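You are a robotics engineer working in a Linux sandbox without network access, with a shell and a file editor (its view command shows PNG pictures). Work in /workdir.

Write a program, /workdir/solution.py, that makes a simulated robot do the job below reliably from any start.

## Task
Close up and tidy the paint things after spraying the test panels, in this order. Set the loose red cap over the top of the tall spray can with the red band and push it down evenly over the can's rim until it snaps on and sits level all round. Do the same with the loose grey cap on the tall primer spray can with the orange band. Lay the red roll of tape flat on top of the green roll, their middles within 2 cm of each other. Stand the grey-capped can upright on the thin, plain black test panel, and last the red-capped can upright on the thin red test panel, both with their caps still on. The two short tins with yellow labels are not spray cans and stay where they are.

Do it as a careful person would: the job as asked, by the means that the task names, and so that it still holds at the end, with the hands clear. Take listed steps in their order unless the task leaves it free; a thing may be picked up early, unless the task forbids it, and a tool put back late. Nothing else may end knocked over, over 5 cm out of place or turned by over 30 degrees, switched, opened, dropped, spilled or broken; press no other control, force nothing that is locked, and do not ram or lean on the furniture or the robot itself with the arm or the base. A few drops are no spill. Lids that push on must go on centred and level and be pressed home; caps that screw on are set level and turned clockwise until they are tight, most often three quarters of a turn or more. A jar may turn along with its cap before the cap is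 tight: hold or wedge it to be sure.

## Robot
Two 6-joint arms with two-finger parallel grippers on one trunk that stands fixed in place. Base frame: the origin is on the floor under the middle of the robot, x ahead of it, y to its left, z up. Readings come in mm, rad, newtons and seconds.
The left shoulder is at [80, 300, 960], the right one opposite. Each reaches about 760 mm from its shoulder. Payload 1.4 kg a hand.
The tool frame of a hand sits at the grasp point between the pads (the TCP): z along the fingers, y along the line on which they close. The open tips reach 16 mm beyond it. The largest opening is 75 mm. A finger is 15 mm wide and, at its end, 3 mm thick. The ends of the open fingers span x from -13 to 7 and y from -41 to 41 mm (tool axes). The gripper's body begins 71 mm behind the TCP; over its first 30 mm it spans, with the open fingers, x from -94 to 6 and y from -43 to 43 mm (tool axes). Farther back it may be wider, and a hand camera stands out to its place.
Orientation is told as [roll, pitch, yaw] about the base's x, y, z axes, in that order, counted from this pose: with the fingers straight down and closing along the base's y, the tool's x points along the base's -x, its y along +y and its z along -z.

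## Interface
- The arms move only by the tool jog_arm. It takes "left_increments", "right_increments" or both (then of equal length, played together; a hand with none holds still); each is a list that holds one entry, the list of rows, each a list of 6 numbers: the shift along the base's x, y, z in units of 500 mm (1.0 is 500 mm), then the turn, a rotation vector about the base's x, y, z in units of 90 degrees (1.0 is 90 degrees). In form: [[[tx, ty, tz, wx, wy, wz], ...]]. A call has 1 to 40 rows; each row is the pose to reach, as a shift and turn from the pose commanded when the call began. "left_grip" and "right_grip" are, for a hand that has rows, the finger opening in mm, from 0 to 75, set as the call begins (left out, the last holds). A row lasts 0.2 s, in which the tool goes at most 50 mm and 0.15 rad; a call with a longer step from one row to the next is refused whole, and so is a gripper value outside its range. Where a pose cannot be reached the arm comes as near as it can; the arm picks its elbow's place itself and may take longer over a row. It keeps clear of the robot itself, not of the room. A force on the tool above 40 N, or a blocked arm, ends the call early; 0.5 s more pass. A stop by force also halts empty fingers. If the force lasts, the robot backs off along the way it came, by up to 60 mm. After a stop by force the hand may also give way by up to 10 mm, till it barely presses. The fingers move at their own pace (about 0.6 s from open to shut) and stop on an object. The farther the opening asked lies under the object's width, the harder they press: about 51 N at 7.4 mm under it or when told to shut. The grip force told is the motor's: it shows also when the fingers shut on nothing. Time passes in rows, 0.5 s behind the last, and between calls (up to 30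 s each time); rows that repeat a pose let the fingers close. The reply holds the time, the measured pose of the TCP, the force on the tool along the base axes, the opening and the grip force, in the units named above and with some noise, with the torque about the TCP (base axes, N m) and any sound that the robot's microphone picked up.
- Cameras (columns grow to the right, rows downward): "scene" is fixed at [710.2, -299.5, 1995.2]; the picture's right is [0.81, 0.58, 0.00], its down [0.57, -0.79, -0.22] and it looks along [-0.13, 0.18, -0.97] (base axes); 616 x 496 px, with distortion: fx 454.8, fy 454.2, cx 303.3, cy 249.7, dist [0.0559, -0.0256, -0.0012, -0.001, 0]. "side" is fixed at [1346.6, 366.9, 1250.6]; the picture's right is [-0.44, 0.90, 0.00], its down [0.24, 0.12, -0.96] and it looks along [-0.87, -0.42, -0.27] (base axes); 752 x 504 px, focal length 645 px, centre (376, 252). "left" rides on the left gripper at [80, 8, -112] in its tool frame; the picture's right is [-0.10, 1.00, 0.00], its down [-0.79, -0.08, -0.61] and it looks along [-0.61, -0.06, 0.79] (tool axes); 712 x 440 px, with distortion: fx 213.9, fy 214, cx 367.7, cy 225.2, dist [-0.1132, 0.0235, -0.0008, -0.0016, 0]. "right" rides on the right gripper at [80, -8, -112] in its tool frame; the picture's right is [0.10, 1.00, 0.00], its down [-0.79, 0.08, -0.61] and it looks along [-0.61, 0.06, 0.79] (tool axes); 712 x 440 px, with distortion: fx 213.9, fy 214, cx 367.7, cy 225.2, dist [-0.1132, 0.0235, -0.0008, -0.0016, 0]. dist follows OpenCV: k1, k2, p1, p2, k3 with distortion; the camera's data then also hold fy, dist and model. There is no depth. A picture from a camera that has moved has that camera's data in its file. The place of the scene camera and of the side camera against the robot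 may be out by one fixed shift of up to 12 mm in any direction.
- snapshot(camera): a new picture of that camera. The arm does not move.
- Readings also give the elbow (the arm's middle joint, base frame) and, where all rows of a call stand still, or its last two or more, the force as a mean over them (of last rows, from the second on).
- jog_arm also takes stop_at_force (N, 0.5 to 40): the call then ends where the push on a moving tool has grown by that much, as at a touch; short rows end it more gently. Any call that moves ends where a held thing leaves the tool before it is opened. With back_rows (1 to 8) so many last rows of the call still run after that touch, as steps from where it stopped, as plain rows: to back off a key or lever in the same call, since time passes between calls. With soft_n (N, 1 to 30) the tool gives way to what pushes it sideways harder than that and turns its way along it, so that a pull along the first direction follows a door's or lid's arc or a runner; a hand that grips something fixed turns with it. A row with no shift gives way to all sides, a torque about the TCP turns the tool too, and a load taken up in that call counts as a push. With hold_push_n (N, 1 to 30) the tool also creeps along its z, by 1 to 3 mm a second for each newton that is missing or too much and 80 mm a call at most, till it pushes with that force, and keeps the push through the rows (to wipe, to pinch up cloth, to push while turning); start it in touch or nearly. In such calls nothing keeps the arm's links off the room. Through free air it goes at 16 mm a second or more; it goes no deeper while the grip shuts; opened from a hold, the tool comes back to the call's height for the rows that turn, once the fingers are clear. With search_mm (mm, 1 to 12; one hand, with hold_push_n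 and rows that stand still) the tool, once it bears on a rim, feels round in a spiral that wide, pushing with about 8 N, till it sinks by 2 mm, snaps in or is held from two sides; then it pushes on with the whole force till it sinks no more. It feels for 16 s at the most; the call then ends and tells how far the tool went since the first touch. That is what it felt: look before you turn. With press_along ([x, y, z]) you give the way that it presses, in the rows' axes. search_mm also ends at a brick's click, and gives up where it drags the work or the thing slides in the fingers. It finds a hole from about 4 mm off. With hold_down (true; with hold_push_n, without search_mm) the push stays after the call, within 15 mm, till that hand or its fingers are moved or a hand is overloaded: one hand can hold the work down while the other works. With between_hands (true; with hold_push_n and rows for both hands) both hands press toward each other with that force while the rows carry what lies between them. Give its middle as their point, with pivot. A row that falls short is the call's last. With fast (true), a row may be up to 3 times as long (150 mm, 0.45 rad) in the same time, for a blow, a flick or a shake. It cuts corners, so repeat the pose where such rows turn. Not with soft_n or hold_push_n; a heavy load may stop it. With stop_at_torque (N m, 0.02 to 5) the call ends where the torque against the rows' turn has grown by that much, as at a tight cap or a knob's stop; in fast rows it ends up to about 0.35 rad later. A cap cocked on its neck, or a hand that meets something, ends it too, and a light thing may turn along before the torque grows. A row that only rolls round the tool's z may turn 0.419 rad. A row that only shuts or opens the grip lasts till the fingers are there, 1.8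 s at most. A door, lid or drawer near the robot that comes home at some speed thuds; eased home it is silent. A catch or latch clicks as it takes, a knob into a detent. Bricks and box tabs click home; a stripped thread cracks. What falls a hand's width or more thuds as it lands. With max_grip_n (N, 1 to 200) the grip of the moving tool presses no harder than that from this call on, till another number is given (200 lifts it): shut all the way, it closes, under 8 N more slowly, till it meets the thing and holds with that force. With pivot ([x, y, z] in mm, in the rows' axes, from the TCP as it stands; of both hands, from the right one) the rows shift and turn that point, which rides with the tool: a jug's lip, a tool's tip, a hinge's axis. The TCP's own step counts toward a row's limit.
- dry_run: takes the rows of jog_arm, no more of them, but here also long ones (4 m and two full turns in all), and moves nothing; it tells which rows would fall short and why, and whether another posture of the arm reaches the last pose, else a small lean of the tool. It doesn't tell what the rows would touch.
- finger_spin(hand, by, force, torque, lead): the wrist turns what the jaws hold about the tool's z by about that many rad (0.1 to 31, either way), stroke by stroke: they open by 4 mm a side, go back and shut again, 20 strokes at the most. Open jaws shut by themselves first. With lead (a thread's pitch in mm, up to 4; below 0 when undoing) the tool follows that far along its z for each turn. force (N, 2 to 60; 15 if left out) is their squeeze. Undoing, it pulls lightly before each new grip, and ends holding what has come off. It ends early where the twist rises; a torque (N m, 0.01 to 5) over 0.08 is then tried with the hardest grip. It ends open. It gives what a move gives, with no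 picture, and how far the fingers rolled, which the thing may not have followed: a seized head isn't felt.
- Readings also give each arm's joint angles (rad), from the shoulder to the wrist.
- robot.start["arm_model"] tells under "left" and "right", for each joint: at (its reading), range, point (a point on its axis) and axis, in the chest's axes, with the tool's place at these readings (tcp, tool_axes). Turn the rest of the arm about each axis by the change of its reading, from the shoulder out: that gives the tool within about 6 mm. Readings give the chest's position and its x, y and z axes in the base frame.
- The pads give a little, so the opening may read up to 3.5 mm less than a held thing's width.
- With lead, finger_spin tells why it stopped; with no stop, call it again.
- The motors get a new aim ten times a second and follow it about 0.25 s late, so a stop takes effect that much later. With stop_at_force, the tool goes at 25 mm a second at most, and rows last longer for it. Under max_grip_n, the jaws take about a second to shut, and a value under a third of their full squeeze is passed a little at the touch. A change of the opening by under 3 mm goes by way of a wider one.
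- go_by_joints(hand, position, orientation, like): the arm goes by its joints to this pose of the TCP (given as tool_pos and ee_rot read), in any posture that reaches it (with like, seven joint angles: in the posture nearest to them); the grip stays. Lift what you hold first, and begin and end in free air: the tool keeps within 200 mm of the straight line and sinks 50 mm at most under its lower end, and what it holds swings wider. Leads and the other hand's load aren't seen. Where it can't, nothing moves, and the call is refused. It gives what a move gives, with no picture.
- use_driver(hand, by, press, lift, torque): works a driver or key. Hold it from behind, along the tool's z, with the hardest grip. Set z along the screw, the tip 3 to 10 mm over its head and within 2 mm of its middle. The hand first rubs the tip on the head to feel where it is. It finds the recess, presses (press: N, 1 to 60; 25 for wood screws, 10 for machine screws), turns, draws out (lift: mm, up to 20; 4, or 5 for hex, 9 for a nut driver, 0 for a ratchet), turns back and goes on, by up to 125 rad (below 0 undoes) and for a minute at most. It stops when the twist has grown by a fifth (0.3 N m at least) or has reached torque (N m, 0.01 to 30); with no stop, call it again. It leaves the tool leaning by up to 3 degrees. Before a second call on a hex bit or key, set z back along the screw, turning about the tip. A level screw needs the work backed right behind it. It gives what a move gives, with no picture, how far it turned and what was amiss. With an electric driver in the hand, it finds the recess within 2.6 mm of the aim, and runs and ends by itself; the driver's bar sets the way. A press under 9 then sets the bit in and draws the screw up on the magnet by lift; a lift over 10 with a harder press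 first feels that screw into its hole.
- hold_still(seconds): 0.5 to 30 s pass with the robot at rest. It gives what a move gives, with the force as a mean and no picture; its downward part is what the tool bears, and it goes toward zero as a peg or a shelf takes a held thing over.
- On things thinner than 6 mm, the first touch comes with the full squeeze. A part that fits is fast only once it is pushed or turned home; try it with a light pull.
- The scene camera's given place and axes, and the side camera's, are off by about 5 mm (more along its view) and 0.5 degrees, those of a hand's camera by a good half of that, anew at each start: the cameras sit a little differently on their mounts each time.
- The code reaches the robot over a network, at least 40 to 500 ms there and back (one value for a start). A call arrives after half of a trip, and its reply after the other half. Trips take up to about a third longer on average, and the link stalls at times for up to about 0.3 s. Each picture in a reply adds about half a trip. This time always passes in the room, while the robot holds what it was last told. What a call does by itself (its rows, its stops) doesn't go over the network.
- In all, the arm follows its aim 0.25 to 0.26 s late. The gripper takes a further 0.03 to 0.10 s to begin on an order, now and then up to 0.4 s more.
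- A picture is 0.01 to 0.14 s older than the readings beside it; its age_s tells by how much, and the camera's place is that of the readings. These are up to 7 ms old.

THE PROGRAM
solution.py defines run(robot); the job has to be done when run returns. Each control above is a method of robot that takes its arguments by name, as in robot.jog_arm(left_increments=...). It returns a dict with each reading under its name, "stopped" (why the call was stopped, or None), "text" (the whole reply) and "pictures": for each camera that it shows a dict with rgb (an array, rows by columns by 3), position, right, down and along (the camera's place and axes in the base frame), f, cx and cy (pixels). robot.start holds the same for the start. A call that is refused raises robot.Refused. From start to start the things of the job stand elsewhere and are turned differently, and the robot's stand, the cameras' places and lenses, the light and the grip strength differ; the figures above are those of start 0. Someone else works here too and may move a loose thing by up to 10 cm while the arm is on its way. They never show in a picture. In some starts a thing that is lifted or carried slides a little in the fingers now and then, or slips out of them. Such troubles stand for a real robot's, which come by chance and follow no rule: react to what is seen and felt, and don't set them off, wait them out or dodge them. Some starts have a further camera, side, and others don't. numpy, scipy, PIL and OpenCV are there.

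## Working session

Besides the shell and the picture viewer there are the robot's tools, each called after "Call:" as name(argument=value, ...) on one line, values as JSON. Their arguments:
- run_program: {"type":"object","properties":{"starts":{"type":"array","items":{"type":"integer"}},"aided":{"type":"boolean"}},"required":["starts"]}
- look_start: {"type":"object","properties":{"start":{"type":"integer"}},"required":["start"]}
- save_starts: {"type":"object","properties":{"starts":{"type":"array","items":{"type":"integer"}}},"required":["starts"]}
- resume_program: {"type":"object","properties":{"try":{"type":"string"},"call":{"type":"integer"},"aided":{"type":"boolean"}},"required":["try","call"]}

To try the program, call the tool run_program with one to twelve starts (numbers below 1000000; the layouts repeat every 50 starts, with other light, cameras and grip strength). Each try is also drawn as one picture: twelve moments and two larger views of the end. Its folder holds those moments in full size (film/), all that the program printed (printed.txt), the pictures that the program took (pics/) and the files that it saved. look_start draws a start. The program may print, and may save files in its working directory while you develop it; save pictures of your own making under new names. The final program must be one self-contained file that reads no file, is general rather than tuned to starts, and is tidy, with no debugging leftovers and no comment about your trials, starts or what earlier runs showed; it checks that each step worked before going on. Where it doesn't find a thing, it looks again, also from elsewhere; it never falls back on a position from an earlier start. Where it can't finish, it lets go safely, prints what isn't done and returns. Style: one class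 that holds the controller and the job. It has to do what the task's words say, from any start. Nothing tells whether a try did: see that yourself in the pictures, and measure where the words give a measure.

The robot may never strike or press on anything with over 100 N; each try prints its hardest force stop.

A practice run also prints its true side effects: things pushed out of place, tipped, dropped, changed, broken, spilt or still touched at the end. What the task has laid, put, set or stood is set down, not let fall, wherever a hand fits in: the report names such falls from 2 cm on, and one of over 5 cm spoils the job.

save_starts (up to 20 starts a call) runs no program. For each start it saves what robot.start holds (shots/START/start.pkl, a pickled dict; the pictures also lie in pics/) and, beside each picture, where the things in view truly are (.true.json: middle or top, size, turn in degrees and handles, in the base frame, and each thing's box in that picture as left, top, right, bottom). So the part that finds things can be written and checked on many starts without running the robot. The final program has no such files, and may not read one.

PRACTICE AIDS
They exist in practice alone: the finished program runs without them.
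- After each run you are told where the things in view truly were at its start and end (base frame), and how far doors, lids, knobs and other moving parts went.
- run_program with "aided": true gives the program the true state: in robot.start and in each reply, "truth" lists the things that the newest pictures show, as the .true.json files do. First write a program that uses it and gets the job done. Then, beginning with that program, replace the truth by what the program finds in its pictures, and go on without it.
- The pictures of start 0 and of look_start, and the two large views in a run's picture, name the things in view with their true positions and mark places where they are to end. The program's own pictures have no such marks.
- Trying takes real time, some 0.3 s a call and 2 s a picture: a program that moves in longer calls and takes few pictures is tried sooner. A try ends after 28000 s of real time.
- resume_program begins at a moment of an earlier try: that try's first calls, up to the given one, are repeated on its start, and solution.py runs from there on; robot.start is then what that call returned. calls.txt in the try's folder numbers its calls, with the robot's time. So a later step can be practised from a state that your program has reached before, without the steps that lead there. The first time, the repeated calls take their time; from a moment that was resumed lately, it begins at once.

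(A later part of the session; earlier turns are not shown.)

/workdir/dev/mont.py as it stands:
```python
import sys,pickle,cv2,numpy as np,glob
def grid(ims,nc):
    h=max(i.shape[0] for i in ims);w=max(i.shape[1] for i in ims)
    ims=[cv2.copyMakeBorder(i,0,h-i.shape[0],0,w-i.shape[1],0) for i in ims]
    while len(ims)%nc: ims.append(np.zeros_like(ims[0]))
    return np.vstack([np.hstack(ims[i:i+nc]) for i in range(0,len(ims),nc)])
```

```bash
cd /workdir && cat src/c_move.py
```

```text
    # ------------------------------------------------------------ moving

    def play(self, arm, aims, **options):
        """Send the arm through these aims of its joints."""
        rows, last = [], arm.aim
        for aim in aims:
            step = offset(forward(arm, aim), forward(arm, last))
            count = 1 + int(max(norm(step[:3]) / 45, norm(step[3:]) / 0.13, abs(aim - last).max() / 0.07))
            rows += [last + (aim - last) * (k + 1) / count for k in range(count)]
            last = aim
        for first in range(0, len(rows), 40):
            origin, part = forward(arm, arm.aim), rows[first:first + 40]
            steps = [(offset(forward(arm, aim), origin) / np.repeat([500, 90 * DEG], 3)).tolist()
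                     for aim in part]
            reply = self.robot.jog_arm(**{arm.name + "_increments": [steps]}, **options)
            self.readings.update(reply)
            self.sounds += reply["text"].partition("heard:")[2]
            self.read_joints(arm)
            arm.aim = part[-1]
            if reply["stopped"]:
                arm.aim, arm.load, arm.drift = arm.joints, 0.0, np.zeros(6)
            if arm.held and self.width(arm) < 2 * arm.held.shape.radius - 20:
                thing = self.let_go(arm, 0.0)
                thing.known = False
                raise Setback(f"the {thing.name} has slipped out of the fingers")
            if reply["stopped"]:
                raise Setback(f"the {arm.name} arm was stopped: {reply['stopped']}")

    def follow(self, arm, stations, stride=35):
        """Move the tool along straight lines, allowing for the joints' friction and the load."""
        joints, aims = arm.joints, []
        trim = arm.aim - joints - FRICTION * arm.drift - lean(arm, joints, arm.load)
        trim = trim.clip(-0.04, 0.04)
        arm.load = arm.held.style.weight if arm.held else 0.0
        for goal in in_steps([self.tool(arm), *stations], stride):
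            onward = self.joints_for(arm, goal, joints, 0.03)[0]
            arm.drift, joints = (arm.drift + (onward - joints) / 0.002).clip(-1, 1), onward
            aims.append(joints + trim + FRICTION * arm.drift + lean(arm, joints, arm.load))
        self.play(arm, aims)

    def push(self, arm, *forces):
        """Bear straight down with these forces in turn, each soft joint leaning by its share.

        Gives how far the tool has sunk."""
        height, unit = self.tool(arm)[2, 3], lean(arm, arm.joints, -1.0)
        ramp = [push for start, end in zip((-arm.load, *forces), forces)
                for push in np.linspace(start, end, 3 + int(abs(end - start) / 1.8))]
        arm.load, arm.drift = -forces[-1], np.zeros(6)
        self.play(arm, [arm.joints + unit * push for push in ramp])
        return height - self.tool(arm)[2, 3]

    def is_at(self, arm, goal, tolerance):
        miss = offset(goal, self.tool(arm))
        return (abs(miss[:3] @ goal[:3, 1]) < tolerance and norm(miss[:3]) < 1.7 * tolerance
                and norm(miss[3:]) < (0.5 + 0.5 * tolerance) * DEG)

    def settle(self, arm, goal, tolerance, stride=25):
        for _ in range(4):
            if self.is_at(arm, goal, tolerance):
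                break
            self.follow(arm, [goal], stride)

    def home_in(self, arm, focus, goal, tolerance):
        """Look and move by turns until the tool is at goal(), which hangs on the map."""
        for _ in range(5):
            self.settle(arm, goal(), 0.7 * tolerance)
            self.look(arm, focus)
            if self.is_at(arm, goal(), tolerance):
                return
        if not self.is_at(arm, goal(), 2.5 * tolerance):
            raise Setback(f"the {arm.name} hand cannot be lined up")

    def set_jaws(self, arm, opening):
        self.play(arm, [arm.aim] * 4, **{arm.name + "_grip": opening})

    # ------------------------------------------------------------ planning

    def room(self, arm, tools, seed, load=None, but=()):
        """Free space round the arm and its load at each of these poses; below -50 out of reach."""
        fingers = np.array(FINGER_BALLS) + [0, self.width(arm) / 2 - 37.5, 0, 0]
        balls = np.array([ball * np.array([1, side, 1, 1]) for ball in (*BODY_BALLS, *fingers)
                          for side in (1, -1)])
        if load:
            shape, grip = load
            rims = [(np.cos(angle) * shape.radius, np.sin(angle) * shape.radius, height)
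                    for angle in np.arange(12) * 30 * DEG for height in (0, shape.height)]
            balls = np.vstack([balls, np.c_[carry(grip, rims), np.zeros(len(rims))]])
        things = [thing for thing in self.things.values()
                  if thing.grip is None and all(thing is not one for one in but)]
        tops = np.array([self.place(thing, thing.shape.height) for thing in things])
        radii = np.array([thing.shape.radius for thing in things])
        joints, free = seed, np.zeros(len(tools))
        for k, tool in enumerate(tools):
            joints, miss = self.joints_for(arm, tool, joints, 0.12)
            if miss > 1:
                free[k:] = -50 - miss
                break
            points = chain(arm, joints)[1]
            centres = np.vstack([carry(tool, balls[:, :3]), np.linspace(*points[2:4], 7), points[4]])
            sizes = np.r_[balls[:, 3], [38] * 8]
            wide = norm(centres[:, None, :2] - tops[:, :2], axis=2) - radii
            over = centres[:, None, 2] - tops[:, 2]
            gaps = np.hypot(wide.clip(0), over.clip(0)) + np.maximum(wide, over).clip(None, 0)
            table = (centres[:, 2] - sizes)[:2 * len(BODY_BALLS)].min() - TABLE
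            elbow = 60 * (joints[2] - arm.limits[2, 0])
            free[k] = min(40, (gaps.min(1) - sizes).min(), table, elbow)
        return free

    def best_heading(self, arm, grip, place, stations, load=None):
        """The merit and the heading that leave the hand most room at a place and on the way in."""
        but = [thing for thing in self.things.values() if norm((self.place(thing) - place)[:2]) < 30]
        bearing, options = np.arctan2(*(place - arm.points[0])[1::-1]), []
        for aside in (0, -8, 8, -16, 16, -24, 24, -32, 32, -42, 42, -54, 54):
            tool = tool_for(grip, place, bearing + aside * DEG)
            tools = [backed(tool, *station) for station in stations] + [tool]
            room = self.room(arm, tools, arm.zero, load, but).min()
            options.append((min(room, 25) - 0.2 * abs(aside), bearing + aside * DEG))
            if room >= 25 or (aside == 0 and room < -70):
                break
        return max(options)

    def plan(self, thing, target):
        """The merit, hand, grip and heading that serve best to take a thing to its target."""
        style, start, options = thing.style, self.place(thing), [(-np.inf,) * 4]
        for arm in self.arms.values():
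            far = norm(start - arm.points[0]) + norm(target - arm.points[0])
            for rank, pitch in enumerate(style.pitches):
                grip = style.grip(pitch * DEG)
                there, _ = self.best_heading(arm, grip, target, style.drop, (thing.shape, grip))
                if there > -50:
                    here, heading = self.best_heading(arm, grip, start, style.grasp)
                    options.append((min(here, there) - rank - (far - 1200) / 100, arm, grip, heading))
                    if min(here, there) >= 22:
                        break
        return max(options, key=lambda option: option[0])

    def detours(self, arm, start, goal):
        """Poses behind and above both ends of a way, also turned to point away from the shoulder."""
        high, poses = max(start[2, 3], goal[2, 3]), []
        for end, back, rise in product((start, goal), (0, 60, 130, 220), (None, 0, 25, 60, 110, 170)):
            tool = backed(end, back, 0 if rise is None else high + rise - end[2, 3])
            reach = tool[:3, 3] - arm.points[0]
            aside = np.arctan2(reach[1], reach[0]) - heading_of(tool)
            if back == 0 or norm(reach[:2]) > 280:
                poses += [tool, shifted(tool, np.r_[0, 0, 0, 0, 0, aside])][:1 + (abs(aside) > 0.2)]
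        return poses

    def travel(self, arm, goal):
        """Go to a pose by a short way that keeps clear of things, with a load low and over the table."""
        start, load = self.tool(arm), arm.held and (arm.held.shape, arm.held.grip)
        stops = np.array([start, goal, *self.detours(arm, start, goal)])
        ends = [self.room(arm, [end], arm.joints, load)[0] for end in (start, goal)]

        def lack(tools):
            """By how much the room falls short of 22 mm, or of what there can be near an end."""
            away = norm(np.array(tools)[:, None, :3, 3] - stops[:2, :3, 3], axis=2)
            needed = (ends + (away - 30).clip(0) / 4).min(1).clip(None, 25) - 3
            return max(0, (needed - self.room(arm, tools, arm.joints, load)).max())

        places = stops[:, :3, 3]
        costs = norm(places[:, None] - places, axis=2) + 60 * abs(stops[:, None] - stops)[..., :3, :3].max((2, 3))
        if load:
            feet = (stops @ arm.held.grip)[:, :3, 3]
            costs *= 1 + (np.maximum.outer(feet[:, 2], feet[:, 2]) - TABLE) / 100
            costs += 12 * (self.front + 60 - feet[:, 0]).clip(0)
        costs += 50 + 100 * np.array([lack([stop]) for stop in stops])
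        lacks = {}
        while len(lacks) < 500:  # only the legs of the cheapest way so far are checked
            before, way = dijkstra(costs, indices=0, return_predecessors=True)[1], [1]
            while way[0]:
                way.insert(0, before[way[0]])
            legs = list(zip(way, way[1:]))
            if all(leg in lacks for leg in legs):
                break
            for leg in set(legs) - set(lacks):
                lacks[leg] = lack(in_steps(stops[list(leg)], 50))
                costs[leg] += 100 * lacks[leg]
        if max(lacks[leg] for leg in legs) > 12 or ends[1] < -5:
            raise Setback(f"the {arm.name} arm has no free way")
        self.follow(arm, stops[way[1:]])
        return max(lacks[leg] for leg in legs), stops[way[1:]], len(lacks)

    def park(self, arm, lookout=LOOKOUTS[0]):
        (x, y, z), heading, pitch = lookout
        side = np.sign(arm.points[0, 1])
        goal = pose(facing(side * heading * DEG, pitch * DEG), (x, side * y, z))
        if arm.mount is None:
            self.follow(arm, [backed(self.tool(arm), 15, 105), goal])
        elif not self.is_at(arm, goal, 15):
            self.travel(arm, goal)

    # ------------------------------------------------------------ handling

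    def approach(self, arm, focus, goal, stations, tolerances):
        """Go in towards goal() by way of the stations, looking at each."""
        self.travel(arm, backed(goal(), *stations[0]))
        if not arm.held and self.width(arm) < 72:
            self.set_jaws(arm, 75)
        self.watch()
        self.look(arm, focus)
        for station, tolerance in zip(stations[1:], tolerances):
            self.home_in(arm, focus, lambda: backed(goal(), *station), tolerance)

    def pick(self, thing, target):
        """Grip a thing so that it can go to target, and lift it. Gives the arm that holds it."""
        merit, arm, grip, heading = self.plan(thing, target)
        if merit < -15:
            raise Setback(f"there is no room or reach to move the {thing.name}")
        for other in self.arms.values():
            if other is not arm:
                self.park(other)

        def goal():
            return tool_for(grip, self.place(thing), heading)

        self.approach(arm, thing, goal, thing.style.grasp, (4, 2))
        self.settle(arm, goal(), 2, 15)
        self.set_jaws(arm, 0)
        if abs(self.width(arm) - 2 * thing.shape.radius + 1) > 4:
            self.set_jaws(arm, 75)
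            raise Setback(f"the fingers have missed the {thing.name}")
        thing.grip, arm.held = inv(self.tool(arm)) @ self.stand(thing), thing
        self.look(arm)
        self.follow(arm, [backed(self.tool(arm), 0, 35)], 20)
        self.look(arm)
        return arm

    def bring(self, arm, target, focus=None):
        """Carry the held thing to target(), and lower it till it is borne there."""
        thing = arm.held
        _, heading = self.best_heading(arm, thing.grip, target(), thing.style.drop,
                                       (thing.shape, thing.grip))

        def goal():
            return tool_for(thing.grip, target(), heading)

        self.approach(arm, focus, goal, thing.style.drop, (3, 1.5))
        self.follow(arm, [goal()], 7)
        self.push(arm, 2)
        if abs(offset(goal(), self.tool(arm))[2]) > 12:
            self.follow(arm, [backed(goal(), *thing.style.drop[1])], 15)
            raise Setback(f"the {thing.name} does not come to rest where it should")

    def let_go(self, arm, level):
        thing = arm.held
        self.put_on_map(thing, (self.tool(arm) @ thing.grip)[:3, 3], level, 3)
        thing.grip = arm.held = None
        return thing

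    def release(self, arm, level):
        """Take the pressure off, open the fingers and draw them back."""
        self.push(arm, 0)
        thing = self.let_go(arm, level)
        self.set_jaws(arm, 75)
        self.follow(arm, [backed(self.tool(arm), *station) for station in thing.style.grasp[:0:-1]], 25)

    def put_back(self, arm):
        if arm.held:
            thing = arm.held
            self.bring(arm, lambda: self.place(thing))
            self.release(arm, thing.level)

    def press_home(self, arm):
        """Press the held cap down until it snaps, and try it with a pull too light to lift the can."""
        for force in (18, 25):
            self.push(arm, force, 0)
            if "snap" in self.sounds:
                break
        if self.push(arm, -2.6) < -8:
            self.follow(arm, [backed(self.tool(arm), 0, 25)], 15)
            raise Setback(f"the {arm.held.name} has not snapped on")

    # ------------------------------------------------------------ steps

    def put_on_goal(self, thing):
        """One step of the job: put a thing on what it belongs on."""
        base = self.things[thing.goal]

        def target():
            return self.place(base, base.seat)

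        if not (thing.known and base.known):
            raise Setback(f"the {(base if thing.known else thing).name} cannot be found")
        arm = next((arm for arm in self.arms.values() if arm.held is thing), None)
        if arm is None:
            for other in self.arms.values():
                self.put_back(other)
            arm = self.pick(thing, target())
        self.sounds = ""
        self.bring(arm, target, base if base.shape.round else None)
        if base.capped:
            self.press_home(arm)
        self.release(arm, base.level + base.seat)
        if base.capped:
            del self.things[thing.name]
            thing, base.shape, base.seat = base, base.capped, base.capped.height
        self.look(arm, thing)

    def is_done(self, thing):
        base = self.things[thing.goal]
        return (not base.capped and thing.grip is None
                and norm(self.place(thing) - self.place(base, base.seat)) < 11)

    def to_do(self):
        """The things that are not yet in place, in the order of the job; a fitted cap is its can's."""
        order = ("red cap", "grey cap", "red tape", "grey can", "red can")
        things = [self.things[name] for name in order if name in self.things]
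        return [thing for thing in things if not self.is_done(thing)]

    def missing(self):
        return [thing for thing in self.things.values() if not thing.known and "tin" not in thing.name]

    def survey(self, lookouts):
        """Bring the map up to date, looking from one lookout after the other for what is missing."""
        for lookout in lookouts:
            if lookout:
                for arm in self.arms.values():
                    self.put_back(arm)
                    self.park(arm, lookout)
                if len(self.missing()) > 2:
                    self.forget()
            self.review()
            if not self.missing():
                return

    def run(self):
        lookouts = LOOKOUTS
        for _ in range(10):
            try:
                self.survey(lookouts)
                if not self.to_do():
                    return print("Both cans are capped and on their panels; the tapes are stacked.")
                for thing in self.to_do():
                    self.put_on_goal(thing)
                lookouts = LOOKOUTS
            except (Setback, self.robot.Refused) as why:
                print(f"Setback: {why}.")
                lookouts = [None] + LOOKOUTS
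        self.give_up()

    def give_up(self):
        for arm in self.arms.values():
            for action in (self.put_back, self.put_back, self.park):
                try:
                    action(arm)
                except (Setback, self.robot.Refused) as why:
                    print(f"Setback: {why}.")
        for thing in self.to_do():
            print(f"Not done: the {thing.name} is not on the {thing.goal}.")


def run(robot):
    PaintJob(robot).run()
```

```bash
cd /workdir && cat build.sh dev/wrap.py dev/lg.sh dev/ov.py; ls runs dev shots | head -150
```

```text
#!/bin/bash
cd /workdir; cat src/a_core.py src/b_job.py src/c_move.py > dev/sol.py
if [ "$1" = final ]; then cp dev/sol.py solution.py; else cat dev/sol.py dev/wrap.py > solution.py; fi
python -c "import ast;ast.parse(open('solution.py').read())"


# ---- development only
import pickle as _pk, time as _time, builtins as _bi, traceback as _tb
np.set_printoptions(precision=1,suppress=True,linewidth=220)
class _Proxy:
    def __init__(s,r,log): s.r=r; s.start=r.start; s.Refused=r.Refused; s.log=log; s.calls=[('start',{},r.start)]; s.truth=r.start.get('truth'); s.t=0; s.npic=0
    def __getattr__(s,n):
        def f(**k):
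            rep=getattr(s.r,n)(**k); s.calls.append((n,k,rep)); s.t=rep.get('t',s.t)
            if n=='snapshot': s.truth=rep.get('truth'); s.npic+=1
            else:
                x=[l for l in rep['text'].split('\n') if not l.startswith(('left','right','chest','t:'))]
                if x: s.log('   TEXT',x)
            return rep
        return f
_KIND={'cap':'lid','can':'spray can','tape':'insulating tape','panel':'paint test panel','tin':'small wax polish tin'}
_HOOK=None
def _dev(robot,out='log.txt',save=True):
    fo=open(out,'w')
    def log(*a): _bi.print('%3d %5.0f'%(len(px.calls)-1,px.t),*a,file=fo); fo.flush()
    px=_Proxy(robot,log); j=PaintJob(px); depth=[0]; frames=[]
    global print
    print=lambda *a:(log('SAY',*a),_bi.print(int(px.t),*a))
    def true(t,p):
        c=[o for o in px.truth or [] if o['name']==_KIND[t.name.split()[-1]]]
        if not c: return None
        o=min(c,key=lambda o:norm(np.array(o['centre'])-p)); return o if norm(np.array(o['centre'])[:2]-p[:2])<60 else None
    def wrap(n,post):
        if not hasattr(j,n): return
        f=getattr(j,n)
        def g(*a,**k):
            if n=='find': depth[0]+=1
            t0=_time.process_time()
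            try: r=f(*a,**k)
            finally:
                if n=='find': depth[0]-=1
            j._dt=_time.process_time()-t0
            post(r,*a,**k); return r
        setattr(j,n,g)
    def p_pic(v,c):
        v.dev=dict(call=len(px.calls)-1,fits=[]); frames.append(v.dev); v.cam=c
        if v.arm: log('PIC',c,'tool',j.tool(v.arm)[:3,3],'pitch %.1f'%(-np.arcsin(j.tool(v.arm)[2,2])/DEG),'dq',j.state[v.slots[:6]]/DEG,'w',j.width(v.arm))
        else: log('PIC',c)
    def p_track(fit,v,t):
        if fit and not depth[0]:
            o=true(t,j.place(t,t.shape.height/2)); v.dev['fits'].append((t.name,t.shape.height,fit.frame,fit.good))
            log('     %-14s %s %s e%.2f c%.2f s%.1f h%.1f'%(t.name,v.cam[0],'ok' if fit.good else '--',fit.edges,fit.colour,fit.surprise,fit.share),'err',None if o is None else (j.place(t)[:2]-o['centre'][:2]), '' if o is None or o['tilt']<1 else 'TILT %s'%o['tilt'])
    def p_grip(fit,arm,v):
        t=arm.held; P=j.tool(arm)@t.grip; hh={'cap':25.75,'can':89.5,'tape':9.5}[t.name.split()[-1]]; c=carry(P,[0,0,hh]); o=true(t,c)
        if fit: v.dev['fits'].append((t.name,t.shape.height,fit.frame,True))
        log('     HELD',t.name,'e%.2f c%.2f s%.1f h%.1f'%(fit.edges,fit.colour,fit.surprise,fit.share) if fit else None,'grip',carry(t.grip,[0,0,hh]),t.grip[:3,2]/DEG,'tilt',P[:2,2]/DEG,'err',None if o is None else (c-o['centre'],o['tilt']))
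    def p_search(r,t,views,*a,**k):
        o=true(t,j.place(t,t.shape.height/2)); log('FIND',t.name,t.known,'%.2f'%(r or 0),j.place(t),None if o is None else j.place(t)[:2]-o['centre'][:2],'cpu %.1f'%j._dt)
    def p_follow(r,arm,st,*a,**k):
        e=offset(j.tool(arm),st[-1]); log('  move',arm.name[0],len(st),st[-1][:3,3],'miss',e[:3],e[3:]/DEG,'trim',(arm.aim-arm.joints-FRICTION*arm.drift-lean(arm,arm.joints,arm.load))*1000)
    wrap('picture',p_pic); wrap('track',p_track); wrap('check_grip',p_grip); wrap('find',p_search); wrap('follow',p_follow)
    wrap('plan',lambda r,t,*a:log('PLAN',t.name,'%.1f'%r[0],*([r[1].name,'pitch %.0f'%(-np.arcsin(inv(r[2])[2,2])/DEG),'heading %.0f'%(r[3]/DEG)] if r[0]>-1e9 else []),'cpu %.1f'%j._dt))
    wrap('travel',lambda r,*a,**k:log('TRAVEL',*(['%.1f'%r[0],*[w[:3,3].round() for w in r[1]]] if r else []),'cpu %.1f'%j._dt))
    wrap('push',lambda r,arm,*f:log('PUSH',f,'%.1f'%r,j.tool(arm)[:3,3]))
    wrap('review',lambda r,*a:log('REVIEW',r))
    wrap('is_gone',lambda r,t,v:r and log('GONE',t.name,len(v)))
    wrap('set_jaws',lambda r,arm,o:log('JAWS',o,j.width(arm),j.tool(arm)[:3,3]))
    if _HOOK: _HOOK(j,px,log)
    t0=_time.process_time()
    try: j.run()
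    except Exception: log(_tb.format_exc()); raise
    finally:
        log('END cpu',_time.process_time()-t0,'pics',px.npic); fo.close()
        if save:
            for n,k,r in px.calls:
                for p in r.get('pictures',{}).values(): p['rgb']=cv2.imencode('.png',np.ascontiguousarray(p['rgb']))[1]
            _pk.dump((px.calls,frames),open('log.pkl','wb'))
def run(robot): _dev(robot)
#!/bin/bash
# lg.sh rundir from to [pattern]
awk -v a=$2 -v b=$3 '$1>=a && $1<=b' runs/$1/log.txt | grep -E "${4:-move|PIC|SAY|TEXT|PUSH|JAWS|PLAN|TRAVEL|FIND|GONE|REVIEW|HELD}" | sed 's/ trim.*//; s/ dq.*//; s/  */ /g' | cut -c1-200
"""overlay: python dev/ov.py RUNDIR out call call ... [--crop x0,y0,x1,y1] [--z 2]"""
import sys,pickle,cv2,numpy as np
sys.path.insert(0,'/workdir/dev')
import sol as S
from mont import grid
def shape_of(name,h):
    k=name.split()[-1]
    if k=='cap': return S.round_shape(S.CAP,own='red')
    if k=='tin': return S.round_shape(S.TIN)
    if k=='tape': return S.round_shape(S.TAPE,own='red')
    if k=='panel': return S.panel_shape('red')
    return S.round_shape(S.BODY+S.DOME,band='red') if h<185 else S.round_shape(S.CAPPED,band='red',own='red')
def load(d):
    calls,frames=pickle.load(open(d+'/log.pkl','rb'))
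    return calls,{f['call']:f for f in frames}
def pic(calls,n):
    p=dict(list(calls[n][2]['pictures'].values())[0]); p['rgb']=cv2.imdecode(p['rgb'],1); return p
def draw(calls,frames,n,z=2,crop=None,flip=True,marks=True,gain=1.0):
    p=pic(calls,n); v=S.make_view(p); im=cv2.resize(p['rgb'][...,::-1],None,fx=z,fy=z,interpolation=cv2.INTER_CUBIC)
    im=(255*(im/255.)**(1/gain)).astype(np.uint8)
    for name,h,fr,good in frames.get(n,{'fits':[]})['fits'] if marks else []:
        m=S.render(v,shape_of(name,h),fr,[],4)
        if m is not None:
            for x,y in m.pixels: cv2.circle(im,(int((x+.5)*z),int((y+.5)*z)),1,(0,255,0) if good else (255,0,255),-1)
    if crop: im=im[int(crop[1]*z):int(crop[3]*z),int(crop[0]*z):int(crop[2]*z)]
    if flip and list(calls[n][2]['pictures'])[0]!='scene': im=im[::-1,::-1]
    im=np.ascontiguousarray(im); cv2.putText(im,str(n),(5,20),0,0.7,(0,255,255),2)
    return im
if __name__=='__main__':
    import argparse
    a=argparse.ArgumentParser(); a.add_argument('d'); a.add_argument('out'); a.add_argument('n',type=int,nargs='+'); a.add_argument('--crop'); a.add_argument('--z',type=float,default=1); a.add_argument('--c',type=int,default=2); a.add_argument('--raw',action='store_true'); a.add_argument('--g',type=float,default=1)
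    a=a.parse_args(); calls,frames=load(a.d); crop=[int(x) for x in a.crop.split(',')] if a.crop else None
    ims=[draw(calls,frames,n,a.z,crop,marks=not a.raw,gain=a.g) for n in a.n]
    H=max(i.shape[0] for i in ims);W=max(i.shape[1] for i in ims)
    ims=[cv2.copyMakeBorder(i,0,H-i.shape[0],0,W-i.shape[1],0) for i in ims]
    while len(ims)%a.c: ims.append(0*ims[0])
    cv2.imwrite('/workdir/view/'+a.out+'.png',np.vstack([np.hstack(ims[i:i+a.c]) for i in range(0,len(ims),a.c)]))
dev:
am.py
base.py
blk.py
e1.py
e2.py
e3.py
e4.py
e5.py
e6.py
e7.py
fing.py
fing2.py
fit0.py
fits.pkl
fv.pkl
kin.py
lg.sh
mont.py
ov.py
parts.pkl
play.py
prof.py
showfit.py
sol.py
stiff.py
sv.py
sv2.py
sv3.py
sv4.py
t1.py
t2.py
t3.py
t4.py
t5.py
t6.py
t7.py
t8.py
viz.py
wrap.py

runs:
003_start1
004_start1
005_start1
006_start1
007_start1
008_start0
008_start2
008_start3
008_start5
008_start7
008_start9
009_start53
009_start58
009_start63
009_start67
009_start68
009_start75
009_start76
009_start77
009_start80
009_start82
009_start86
009_start89
010_start1
010_start4
011_start0
011_start2
012_start0
012_start1
012_start3
012_start4
012_start5
012_start6
012_start7
012_start8
013_start1
014_start1
014_start6
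015_start1
015_start10
015_start11
015_start3
015_start7
015_start9

shots:
0
1
10
11
12
13
14
15
16
17
18
19
2
20
21
22
23
24
25
26
27
28
29
3
30
31
32
33
34
35
36
37
38
39
4
5
6
7
8
9
```

```bash
cd /workdir && python dev/ov.py runs/015_start11 a 47 49 57 --z 2 --g 1.4 --crop 200,100,540,400; dev/lg.sh 015_start11 36 135 'HELD|PUSH|SAY|JAWS|PLAN|TEXT'
```

```text
 46 127 JAWS 0 64.3 [ 617.6 -166.4 950.9]
 47 127 HELD grey cap e0.65 c0.66 s1.3 h0.9 grip [0.3 0.4 3.1] [-51.9 0.1 -24.3] tilt [-5. -1.] err (array([-0.4, 5.3, 1.7]), 0)
 49 130 HELD grey cap e0.65 c0.82 s2.2 h0.9 grip [1.9 0.1 2.6] [-51.4 -0.2 -25.3] tilt [-5.2 -1.1] err (array([-0.8, 5.5, 1.6]), 1)
 52 138 HELD grey cap e0.56 c0.31 s1.2 h0.9 grip [2.3 0.2 1.9] [-51.1 -0.5 -25.9] tilt [-0.9 -1.3] err (array([-2.4, 4.7, 0.7]), 5)
 54 143 HELD grey cap e0.59 c0.47 s0.8 h0.9 grip [ 2.2 -0. 1.6] [-50.8 -0.6 -26.5] tilt [-0.9 -0.2] err (array([-2.1, 3.5, -0. ]), 7)
 57 147 HELD grey cap e0.59 c0.50 s0.4 h0.9 grip [2.2 0. 1.5] [-50.9 -0.7 -26.4] tilt [0.3 0.1] err (array([-1.7, 1.6, 1.2]), 8)
 59 152 PUSH (2,) 1.9 [ 640.1 -0.1 1028.3]
 60 157 PUSH (18, 0) -2.2 [ 640.4 0.5 1030.4]
 61 164 PUSH (25, 0) 1.0 [ 641.1 0.6 1029.4]
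 62 166 PUSH (-2.6,) -19.8 [ 647.9 3.8 1049.2]
 63 168 SAY Setback: the grey cap has not snapped on.
 70 177 HELD grey cap e0.63 c0.24 s0.6 h0.8 grip [ 2.2 -0. 1.8] [-51. -0.5 -26. ] tilt [0.5 0.5] err (array([-0.3, 0.6, 1. ]), 6)
 75 185 HELD grey cap e0.67 c0.39 s0.5 h0.8 grip [2.3 0.1 1.7] [-51.2 -0.4 -25.7] tilt [ 0.2 -0.1] err (array([-0.2, 0.5, 1.3]), 5)
 77 188 HELD grey cap e0.61 c0.58 s0.6 h0.8 grip [ 2.1 -0.1 2. ] [-51.1 -0.3 -26. ] tilt [-0.3 -0.2] err (array([-0.3, 1.4, 0.7]), 5)
 79 193 PUSH (2,) 1.5 [ 640.8 -0. 1027.6]
 80 198 PUSH (18, 0) -1.4 [ 641.3 -0.1 1029. ]
 81 205 PUSH (25, 0) 0.6 [ 641. 0.1 1028.4]
 82 207 PUSH (-2.6,) -16.1 [ 647.7 2.5 1044.5]
 83 209 SAY Setback: the grey cap has not snapped on.
 90 218 HELD grey cap e0.64 c0.32 s0.8 h0.8 grip [ 1.7 -0.1 2.1] [-50.8 -0.2 -26.5] tilt [-0.2 0.2] err (array([0.3, 2.3, 1.5]), 5)
 93 224 HELD grey cap e0.66 c0.33 s0.5 h0.8 grip [ 1.4 -0.2 2.4] [-50.6 -0.1 -26.8] tilt [ 0.1 -0.2] err (array([-0.5, 3.8, 0.9]), 6)
 97 230 HELD grey cap e0.68 c0.54 s0.5 h0.8 grip [1.5 0.1 2.3] [-50.8 -0.1 -26.5] tilt [0.2 0.3] err (array([0.6, 1.3, 1.9]), 6)
 99 234 PUSH (2,) 1.9 [ 641. -1.3 1027.7]
100 240 PUSH (18, 0) -0.6 [ 643.9 -0.3 1028.3]
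101 247 PUSH (25, 0) 0.1 [ 645.9 0.2 1028.2]
102 248 PUSH (-2.6,) -10.9 [ 651.3 2.7 1039.2]
103 250 SAY Setback: the grey cap has not snapped on.
110 259 HELD grey cap e0.66 c0.34 s0.3 h0.8 grip [1.6 0. 2.1] [-50.8 -0.2 -26.6] tilt [ 0.4 -0.1] err (array([0.2, 4.5, 1.9]), 6)
113 265 HELD grey cap e0.65 c0.42 s0.5 h0.9 grip [ 1.5 -0.2 2.3] [-50.6 -0.1 -26.8] tilt [-0.4 -0.2] err (array([1.2, 3. , 0.3]), 5)
118 272 HELD grey cap e0.59 c0.53 s0.4 h0.8 grip [ 1.4 -0.2 2.7] [-50.6 -0. -26.9] tilt [-0.4 -0.2] err (array([1.4, 1.3, 1.6]), 5)
120 274 HELD grey cap e0.64 c0.44 s0.3 h0.8 grip [ 1.4 -0.1 2.6] [-50.6 -0.1 -26.8] tilt [0.1 0. ] err (array([0.3, 3.2, 1.3]), 6)
122 279 PUSH (2,) 1.1 [ 640.5 0.7 1028.7]
123 285 PUSH (18, 0) -1.2 [ 641.1 0. 1029.9]
124 292 PUSH (25, 0) 0.7 [ 641.8 0.5 1029.1]
125 293 PUSH (-2.6,) -15.9 [ 648.3 2.8 1045. ]
126 295 SAY Setback: the grey cap has not snapped on.
133 304 HELD grey cap e0.62 c0.46 s0.5 h0.8 grip [ 1.5 -0.2 2.5] [-50.8 -0.3 -26.6] tilt [0.7 0.1] err (array([1.7, 3.6, 1.9]), 6)
```

View /workdir/view/a.png

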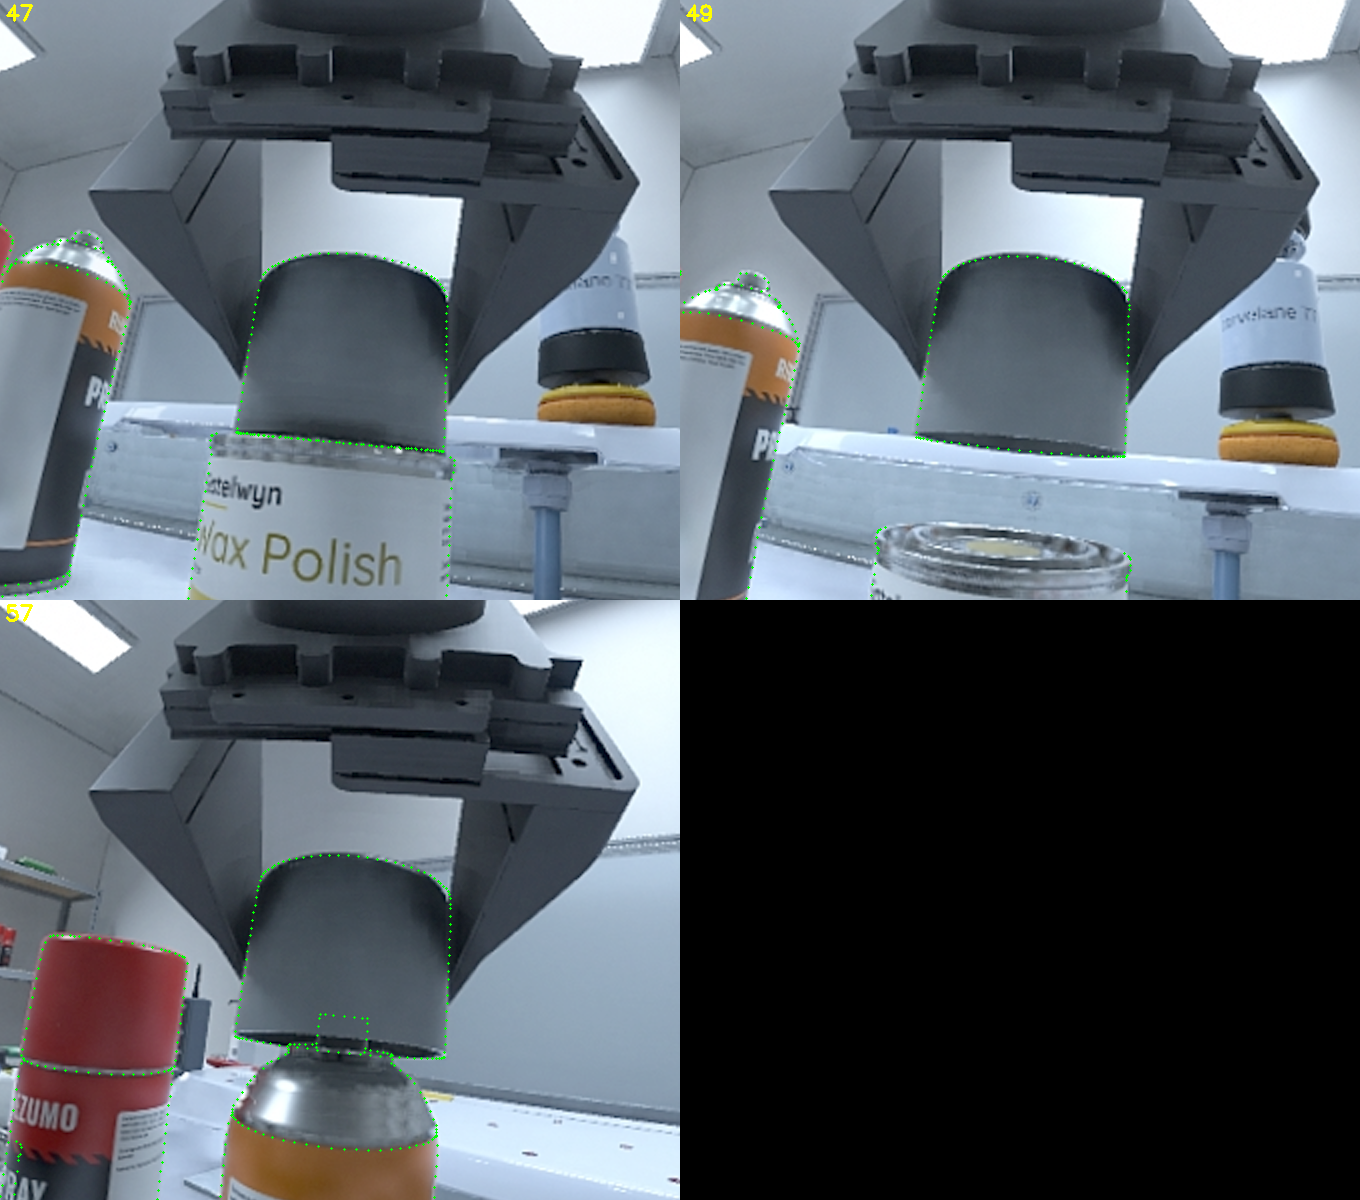

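```bash
cd /workdir && dev/lg.sh 015_start11 33 58 'PIC|cap|can|move' | head -90
```

```text
 33 99 move l 2 [ 573.8 139.8 1061.5] miss [ 2.2 -0.4 -0.5] [ 0. -0. -0.1]
 34 99 PIC left tool [ 575.6 139.9 1060.4] pitch 26.4
 34 99 red can l ok e0.73 c0.97 s0.4 h0.7 err [3.2 6.4] 
 34 99 grey can l ok e0.64 c0.95 s0.8 h0.9 err [4.9 6.1] 
 34 99 grey cap l ok e0.58 c0.97 s1.3 h0.7 err [6.4 8.2] 
 34 99 grey cap's tin l -- e0.59 c0.60 s5.1 h0.9 err [1.5 6.6] 
 34 99 PLAN grey cap 23.5 right pitch 20 heading 14 cpu 3.2
 35 109 move l 1 [ 350. 260. 1090.] miss [-0.7 -0.4 1.1] [-0.2 -0.6 0.1]
 36 114 move r 1 [ 529.2 -185.5 1010. ] miss [-0.5 -0.1 -0.3] [-0.2 -0.5 0.1]
 37 114 PIC scene
 37 114 red can s ok e0.79 c0.98 s1.0 h1.0 err [3.1 5. ] 
 37 114 grey can s ok e0.66 c0.50 s0.9 h1.0 err [4.4 5. ] 
 37 114 grey cap s ok e0.86 c0.98 s0.6 h0.8 err [7.2 8.8] 
 37 114 red cap's tin s ok e0.64 c0.23 s0.3 h1.0 err [3.2 5.1] 
 37 114 grey cap's tin s ok e0.83 c0.50 s0.3 h0.6 err [1.2 6.8] 
 38 114 PIC right tool [ 529.3 -185.5 1009.6] pitch 19.6
 38 114 grey cap r ok e0.79 c0.97 s1.2 h0.6 err [5.7 8.3] 
 38 114 grey cap's tin r ok e0.47 c0.58 s1.7 h0.8 err [0.8 6.5] 
 38 114 grey can r ok e0.60 c0.97 s3.3 h1.0 err [2.9 4.9] 
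 39 118 move r 1 [ 566.3 -178.4 985. ] miss [-2.2 -0.7 -1.2] [-0.2 0.5 -0.1]
 40 118 PIC right tool [ 564.4 -179.2 983.8] pitch 20.5
 40 118 grey cap r ok e0.85 c0.97 s1.8 h0.6 err [2.5 3.7] 
 40 118 grey cap's tin r ok e0.69 c0.50 s2.1 h1.0 err [0. 5.] 
 40 118 grey can r ok e0.61 c0.96 s0.5 h1.0 err [2.6 4.8] 
 41 121 move r 1 [ 594.4 -172.1 962. ] miss [0.1 1.3 0.8] [-0.1 0. -0.2]
 42 121 PIC right tool [ 594.8 -170.6 963.2] pitch 20.0
 42 121 grey cap r ok e0.82 c0.90 s1.5 h0.7 err [-1.1 4.6] 
 42 121 grey cap's tin r ok e0.68 c0.48 s0.7 h1.0 err [-0.1 4.8] 
 42 121 grey can r ok e0.63 c0.96 s0.6 h1.0 err [2.5 4.7] 
 43 123 move r 1 [ 592.1 -172.3 962. ] miss [ 1.1 -0.2 -1.7] [0.1 0. 0.1]
 44 123 PIC right tool [ 593.3 -172.6 960. ] pitch 19.9
 44 123 grey cap r ok e0.79 c0.70 s0.6 h0.5 err [-1.6 3.9] 
 44 123 grey cap's tin r ok e0.68 c0.49 s0.8 h1.0 err [-0.1 4.8] 
 44 123 grey can r ok e0.63 c0.96 s0.5 h1.0 err [2.4 4.7] 
 45 126 move r 1 [ 618.6 -166. 950. ] miss [-1.8 -0.9 -0.5] [-0.1 0.2 0.1]
 47 127 PIC right tool [ 617.9 -166.8 951. ] pitch 20.0
 47 127 HELD grey cap e0.65 c0.66 s1.3 h0.9 grip [0.3 0.4 3.1] [-51.9 0.1 -24.3] tilt [-5. -1.] err (array([-0.4, 5.3, 1.7]), 0)
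 47 127 grey cap's tin r ok e0.63 c0.47 s1.4 h0.9 err [-0. 4.7] 
 47 127 grey can r ok e0.61 c0.96 s0.6 h1.0 err [2.3 4.7] 
 47 127 red can r ok e0.70 c0.98 s1.0 h0.8 err [1.9 3.7] 
 48 130 move r 1 [ 618.5 -167.7 986.4] miss [-0.3 1.2 -7.1] [-0.3 0.8 0.2]
 49 130 PIC right tool [ 618.6 -167.1 979.3] pitch 20.8
 49 130 HELD grey cap e0.65 c0.82 s2.2 h0.9 grip [1.9 0.1 2.6] [-51.4 -0.2 -25.3] tilt [-5.2 -1.1] err (array([-0.8, 5.5, 1.6]), 1)
 49 130 grey cap's tin r ok e0.58 c0.51 s1.3 h0.6 err [-0.1 4.6] 
 49 130 grey can r ok e0.60 c0.96 s1.2 h1.0 err [2. 4.7] 
 49 130 red can r ok e0.72 c0.98 s0.6 h0.8 err [2. 3.8] 
 50 138 move r 2 [ 601.6 -20.7 1080.6] miss [-2.1 -1. 7.4] [ 0.7 -0.3 -0.2]
 51 138 PIC scene
 51 138 red can s ok e0.79 c0.98 s0.7 h1.0 err [1.6 3.6] 
 51 138 grey can s ok e0.63 c0.50 s0.8 h0.8 err [2.5 3.7] 
 51 138 red cap's tin s ok e0.64 c0.23 s0.3 h1.0 err [2.1 4.2] 
 51 138 grey cap's tin s ok e0.66 c0.50 s0.7 h1.0 err [0.8 4.1] 
 52 138 PIC right tool [ 600.1 -21.8 1088.6] pitch 25.5
 52 138 HELD grey cap e0.56 c0.31 s1.2 h0.9 grip [2.3 0.2 1.9] [-51.1 -0.5 -25.9] tilt [-0.9 -1.3] err (array([-2.4, 4.7, 0.7]), 5)
 52 138 grey can r ok e0.66 c0.96 s1.0 h0.5 err [2. 4.1] 
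 52 138 red can r ok e0.74 c0.98 s1.4 h0.7 err [1.5 3.4] 
 53 143 move r 1 [ 641.3 -0.6 1073.7] miss [0.6 0. 0.4] [-0.2 -0.2 0.1]
 54 143 PIC right tool [ 642.6 -0.7 1074.7] pitch 26.6
 54 143 HELD grey cap e0.59 c0.47 s0.8 h0.9 grip [ 2.2 -0. 1.6] [-50.8 -0.6 -26.5] tilt [-0.9 -0.2] err (array([-2.1, 3.5, -0. ]), 7)
 54 143 grey can r ok e0.67 c0.96 s1.2 h0.5 err [-0.7 3.3] 
 54 143 red can r ok e0.73 c0.98 s1.1 h0.7 err [1.3 3.3] 
 54 143 red cap's tin r ok e0.67 c0.55 s1.2 h0.4 err [1.8 3.6] 
 55 146 move r 1 [ 639.5 -1.1 1047.5] miss [-0.4 0.8 -7.1] [0. 0.5 0.1]
 56 147 move r 1 [ 639.5 -1.1 1047.5] miss [-1. 0. -0.7] [-0.2 0.2 0.1]
 57 147 PIC right tool [ 639.1 -1.6 1046.9] pitch 27.7
 57 147 HELD grey cap e0.59 c0.50 s0.4 h0.9 grip [2.2 0. 1.5] [-50.9 -0.7 -26.4] tilt [0.3 0.1] err (array([-1.7, 1.6, 1.2]), 8)
 57 147 grey can r ok e0.66 c0.95 s0.6 h0.4 err [-1.3 2.4] 
 57 147 red can r ok e0.68 c0.98 s0.6 h0.8 err [1.1 3.5] 
 57 147 red cap's tin r ok e0.74 c0.47 s0.6 h0.6 err [1.7 3.5] 
 58 150 move r 1 [ 639.4 -1.5 1025.4] miss [1.7 1.8 4.7] [ 0.3 -0.6 -0.2]
```

```bash
cd /workdir && grep -nE 'PLAN|SAY' runs/015_start7/log.txt | cut -c1-150 | head -30; awk '$1>=100 && $1<=150' runs/015_start7/log.txt | grep -E 'move|HELD|SAY|TEXT|TRAVEL|JAWS' | sed 's/  */ /g' | cut -c1-190 | head -60
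```

```text
15:  6    16 PLAN red cap 24.6 left pitch 25 heading -4 cpu 0.6
127: 46   118 PLAN grey cap 23.2 right pitch 20 heading 13 cpu 2.7
228: 83   194 PLAN red tape 26.3 right pitch 65 heading -9 cpu 0.2
318:111   238 SAY Setback: something on the table has been moved.
386:128   283 PLAN grey can 6.5 right pitch 10 heading 28 cpu 2.3
443:149   342 SAY Setback: the right arm was stopped: stopped in row 3 (right hand): the arm was blocked; the commanded pose is now the measured one.
477:159   360 SAY Setback: the right arm was stopped: stopped in row 3 (right hand): the arm was blocked; the commanded pose is now the measured one.
538:183   391 SAY Setback: the right arm was stopped: stopped in row 2 (right hand): the arm was blocked; the commanded pose is now the measured one.
600:208   419 SAY Setback: the right arm was stopped: stopped in row 2 (right hand): the arm was blocked; the commanded pose is now the measured one.
617:213   426 SAY Setback: the right arm was stopped: stopped in row 3 (right hand): the arm was blocked; the commanded pose is now the measured one.
656:226   450 SAY Setback: the right arm was stopped: stopped in row 7 (right hand): the arm was blocked; the commanded pose is now the measured one.
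734:258   497 SAY Setback: the right hand cannot be lined up.
811:290   531 SAY Setback: the right hand cannot be lined up.
888:322   565 SAY Setback: the right hand cannot be lined up.
889:322   565 SAY Setback: the right arm has no free way.
890:322   565 SAY Setback: the right arm has no free way.
895:324   572 SAY Not done: the grey can is not on the black panel.
896:324   572 SAY Not done: the red can is not on the red panel.
101 226 move r 1 [ 591.6 -388.5 870.5] miss [-0.2 1. -0.2] [-0.1 0.3 -0. ] trim [-2.2 -5. 0.6 -4.6 0.6 -0.6]
102 228 JAWS 0 60.9 [ 592.7 -388.3 871.1]
103 228 HELD red tape e0.81 c0.97 s1.3 h0.9 grip [ 5.3 -0. 9.9] [-24.1 0. -52. ] tilt [-0.2 0.2] err (array([-0.3, 7.7, -0.4]), 0)
104 231 move r 1 [ 592.7 -388.9 906. ] miss [-2.7 -0.1 -4.2] [ 0.2 0.9 -0.2] trim [ 0. -7. -8.3 -1.6 -0.4 -3.3]
105 231 HELD red tape e0.82 c0.97 s0.4 h0.9 grip [ 5.1 0.1 10.2] [-24.1 0.1 -52. ] tilt [0.4 0.2] err (array([ 0.5, 6.3, -0.3]), 1)
106 235 move r 1 [ 561.1 -248.7 945.4] miss [-0.8 0.4 1.8] [0.2 0.1 0.3] trim [-0.3 -3.7 -5.3 -8.5 4. 1.1]
106 235 TRAVEL 0.0 [ 561. -249. 945.] cpu 0.6
111 238 SAY Setback: something on the table has been moved.
116 265 move r 1 [ 560.7 -247.4 945.4] miss [ 2. -0.3 0.7] [-0.1 -0.4 -0.1] trim [-1.1 -0.9 -6.1 -1.4 1.1 1.6]
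116 265 TRAVEL 0.0 [ 561. -247. 945.] cpu 0.4
118 265 HELD red tape e0.80 c0.97 s0.2 h0.9 grip [ 5. 0.1 10.3] [-24.2 0. -51.9] tilt [-0.4 0. ] err (array([-1.7, 6.4, -0.4]), 0)
119 269 move r 1 [ 580. -245.6 925.5] miss [-0.2 1.1 2.3] [-0. -0.1 0. ] trim [-3.3 5.2 -8.9 -1.1 -0.1 0.1]
120 269 HELD red tape e0.81 c0.97 s0.2 h0.9 grip [ 5. 0.1 10.4] [-24.3 0. -51.9] tilt [-0.2 -0. ] err (array([-2.3, 7.9, -0.2]), 0)
121 272 move r 1 [ 580.6 -245.3 908.6] miss [ 1.1 -0.3 -1.2] [0.1 0.1 0. ] trim [-0.2 -0. -1.9 -2.3 3. 1.2]
122 272 HELD red tape e0.79 c0.97 s0.4 h0.9 grip [ 4.7 0.1 10.7] [-24.1 0.1 -52. ] tilt [-0.1 -0. ] err (array([-2.2, 7.5, -0.5]), 0)
123 276 move r 1 [ 580.3 -245.8 890.7] miss [0.5 0.1 0.7] [ 0. -0. 0.] trim [-0.1 0.7 -1.6 -1.7 3.2 1.2]
126 281 JAWS 75 74.6 [ 580.7 -245.6 889.5]
127 283 move r 2 [ 565.7 -247.2 944.5] miss [-1.9 -0.4 -4.7] [-0.2 1.3 -0. ] trim [ -0.8 -16.7 13. -14.3 -1.4 1. ]
129 295 move r 1 [502.3 -65.5 984. ] miss [-0.8 -0.5 5.4] [ 0.2 -0.5 -0.2] trim [ -0.8 1.8 5.4 -13.1 -4.2 1. ]
129 295 TRAVEL 0.0 [502. -65. 984.] cpu 0.8
132 300 move r 1 [578.3 -24.4 959. ] miss [-1.6 0.1 -0.3] [-0. -0.6 0.2] trim [-1.4 3.4 -9.2 9.5 -2. 6.5]
134 304 move r 1 [618.4 -2.6 944. ] miss [-0.7 1.5 1.7] [0.2 0.4 0.1] trim [-3.7 7.5 -3. -6. -3.9 0.1]
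135 305 move r 1 [618.4 -2.6 944. ] miss [ 0.9 -0.4 0.5] [ 0.3 -0. 0. ] trim [-1.4 5.7 -1.2 -2.4 -0.7 -4.4]
137 308 move r 1 [649.1 13.3 944. ] miss [ 0.2 -0.5 -0.8] [-0.2 0. -0.1] trim [-1.5 5. -1.6 -3.5 -3.2 -2. ]
138 310 JAWS 0 64.9 [649.7 13.1 943.7]
139 310 HELD grey can e0.71 c0.50 s0.9 h0.6 grip [3. 0.3 3.3] [-56.5 -0.1 -9.7] tilt [0.2 0.2] err (array([-6.2, 8.3, 1. ]), 0)
140 313 move r 1 [648.9 12.9 979.3] miss [ -0.5 -1.5 -17.3] [-0.9 1.5 -0.1] trim [ 0.6 -16.5 -7.2 -7.2 -1.9 -0.2]
141 313 HELD grey can e0.71 c0.50 s0.1 h0.6 grip [2.9 0.3 3.4] [-56.5 -0.1 -9.7] tilt [1.9 1.4] err (array([-6.4, 7.8, 5.2]), 2)
143 331 move r 3 [ 730.3 -380.4 987.9] miss [-1.3 0.6 12.1] [-0.1 -0.8 0.1] trim [ -0.1 5. -10.8 -9. -2.1 0.1]
143 331 TRAVEL 0.0 [ 532. -50. 1013.] [ 601. -365. 1013.] [ 730. -380. 988.] cpu 5.8
145 331 HELD grey can e0.65 c0.50 s0.3 h0.6 grip [3. 0.2 3.5] [-56.4 -0.1 -9.8] tilt [-1.1 0. ] err (array([-1.2, 11.9, -1.1]), 2)
146 337 move r 1 [ 801.5 -388.5 983. ] miss [-4.1 -1. -1.8] [ 0.1 2. -0.1] trim [ 2. 7.6 9.2 -67.5 -3. 1.8]
147 338 move r 1 [ 801.5 -388.5 983. ] miss [ -3.5 -1.8 -12.5] [ 0.1 2.4 -0.5] trim [ 3.1 3.7 4.2 -74.6 -10.8 3.1]
148 340 move r 1 [ 801.5 -388.5 983. ] miss [ -3.3 -1.2 -11.3] [ 0.1 2.2 -0.1] trim [ 5. 3.1 -5.4 -69. -10.9 6.1]
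149 342 TEXT ['stops so far: 1', 'stopped in row 3 (right hand): the arm was blocked; the commanded pose is now the measured one']
149 342 SAY Setback: the right arm was stopped: stopped in row 3 (right hand): the arm was blocked; the commanded pose is now the measured one.
150 344 TEXT ['stops so far: 1']
```

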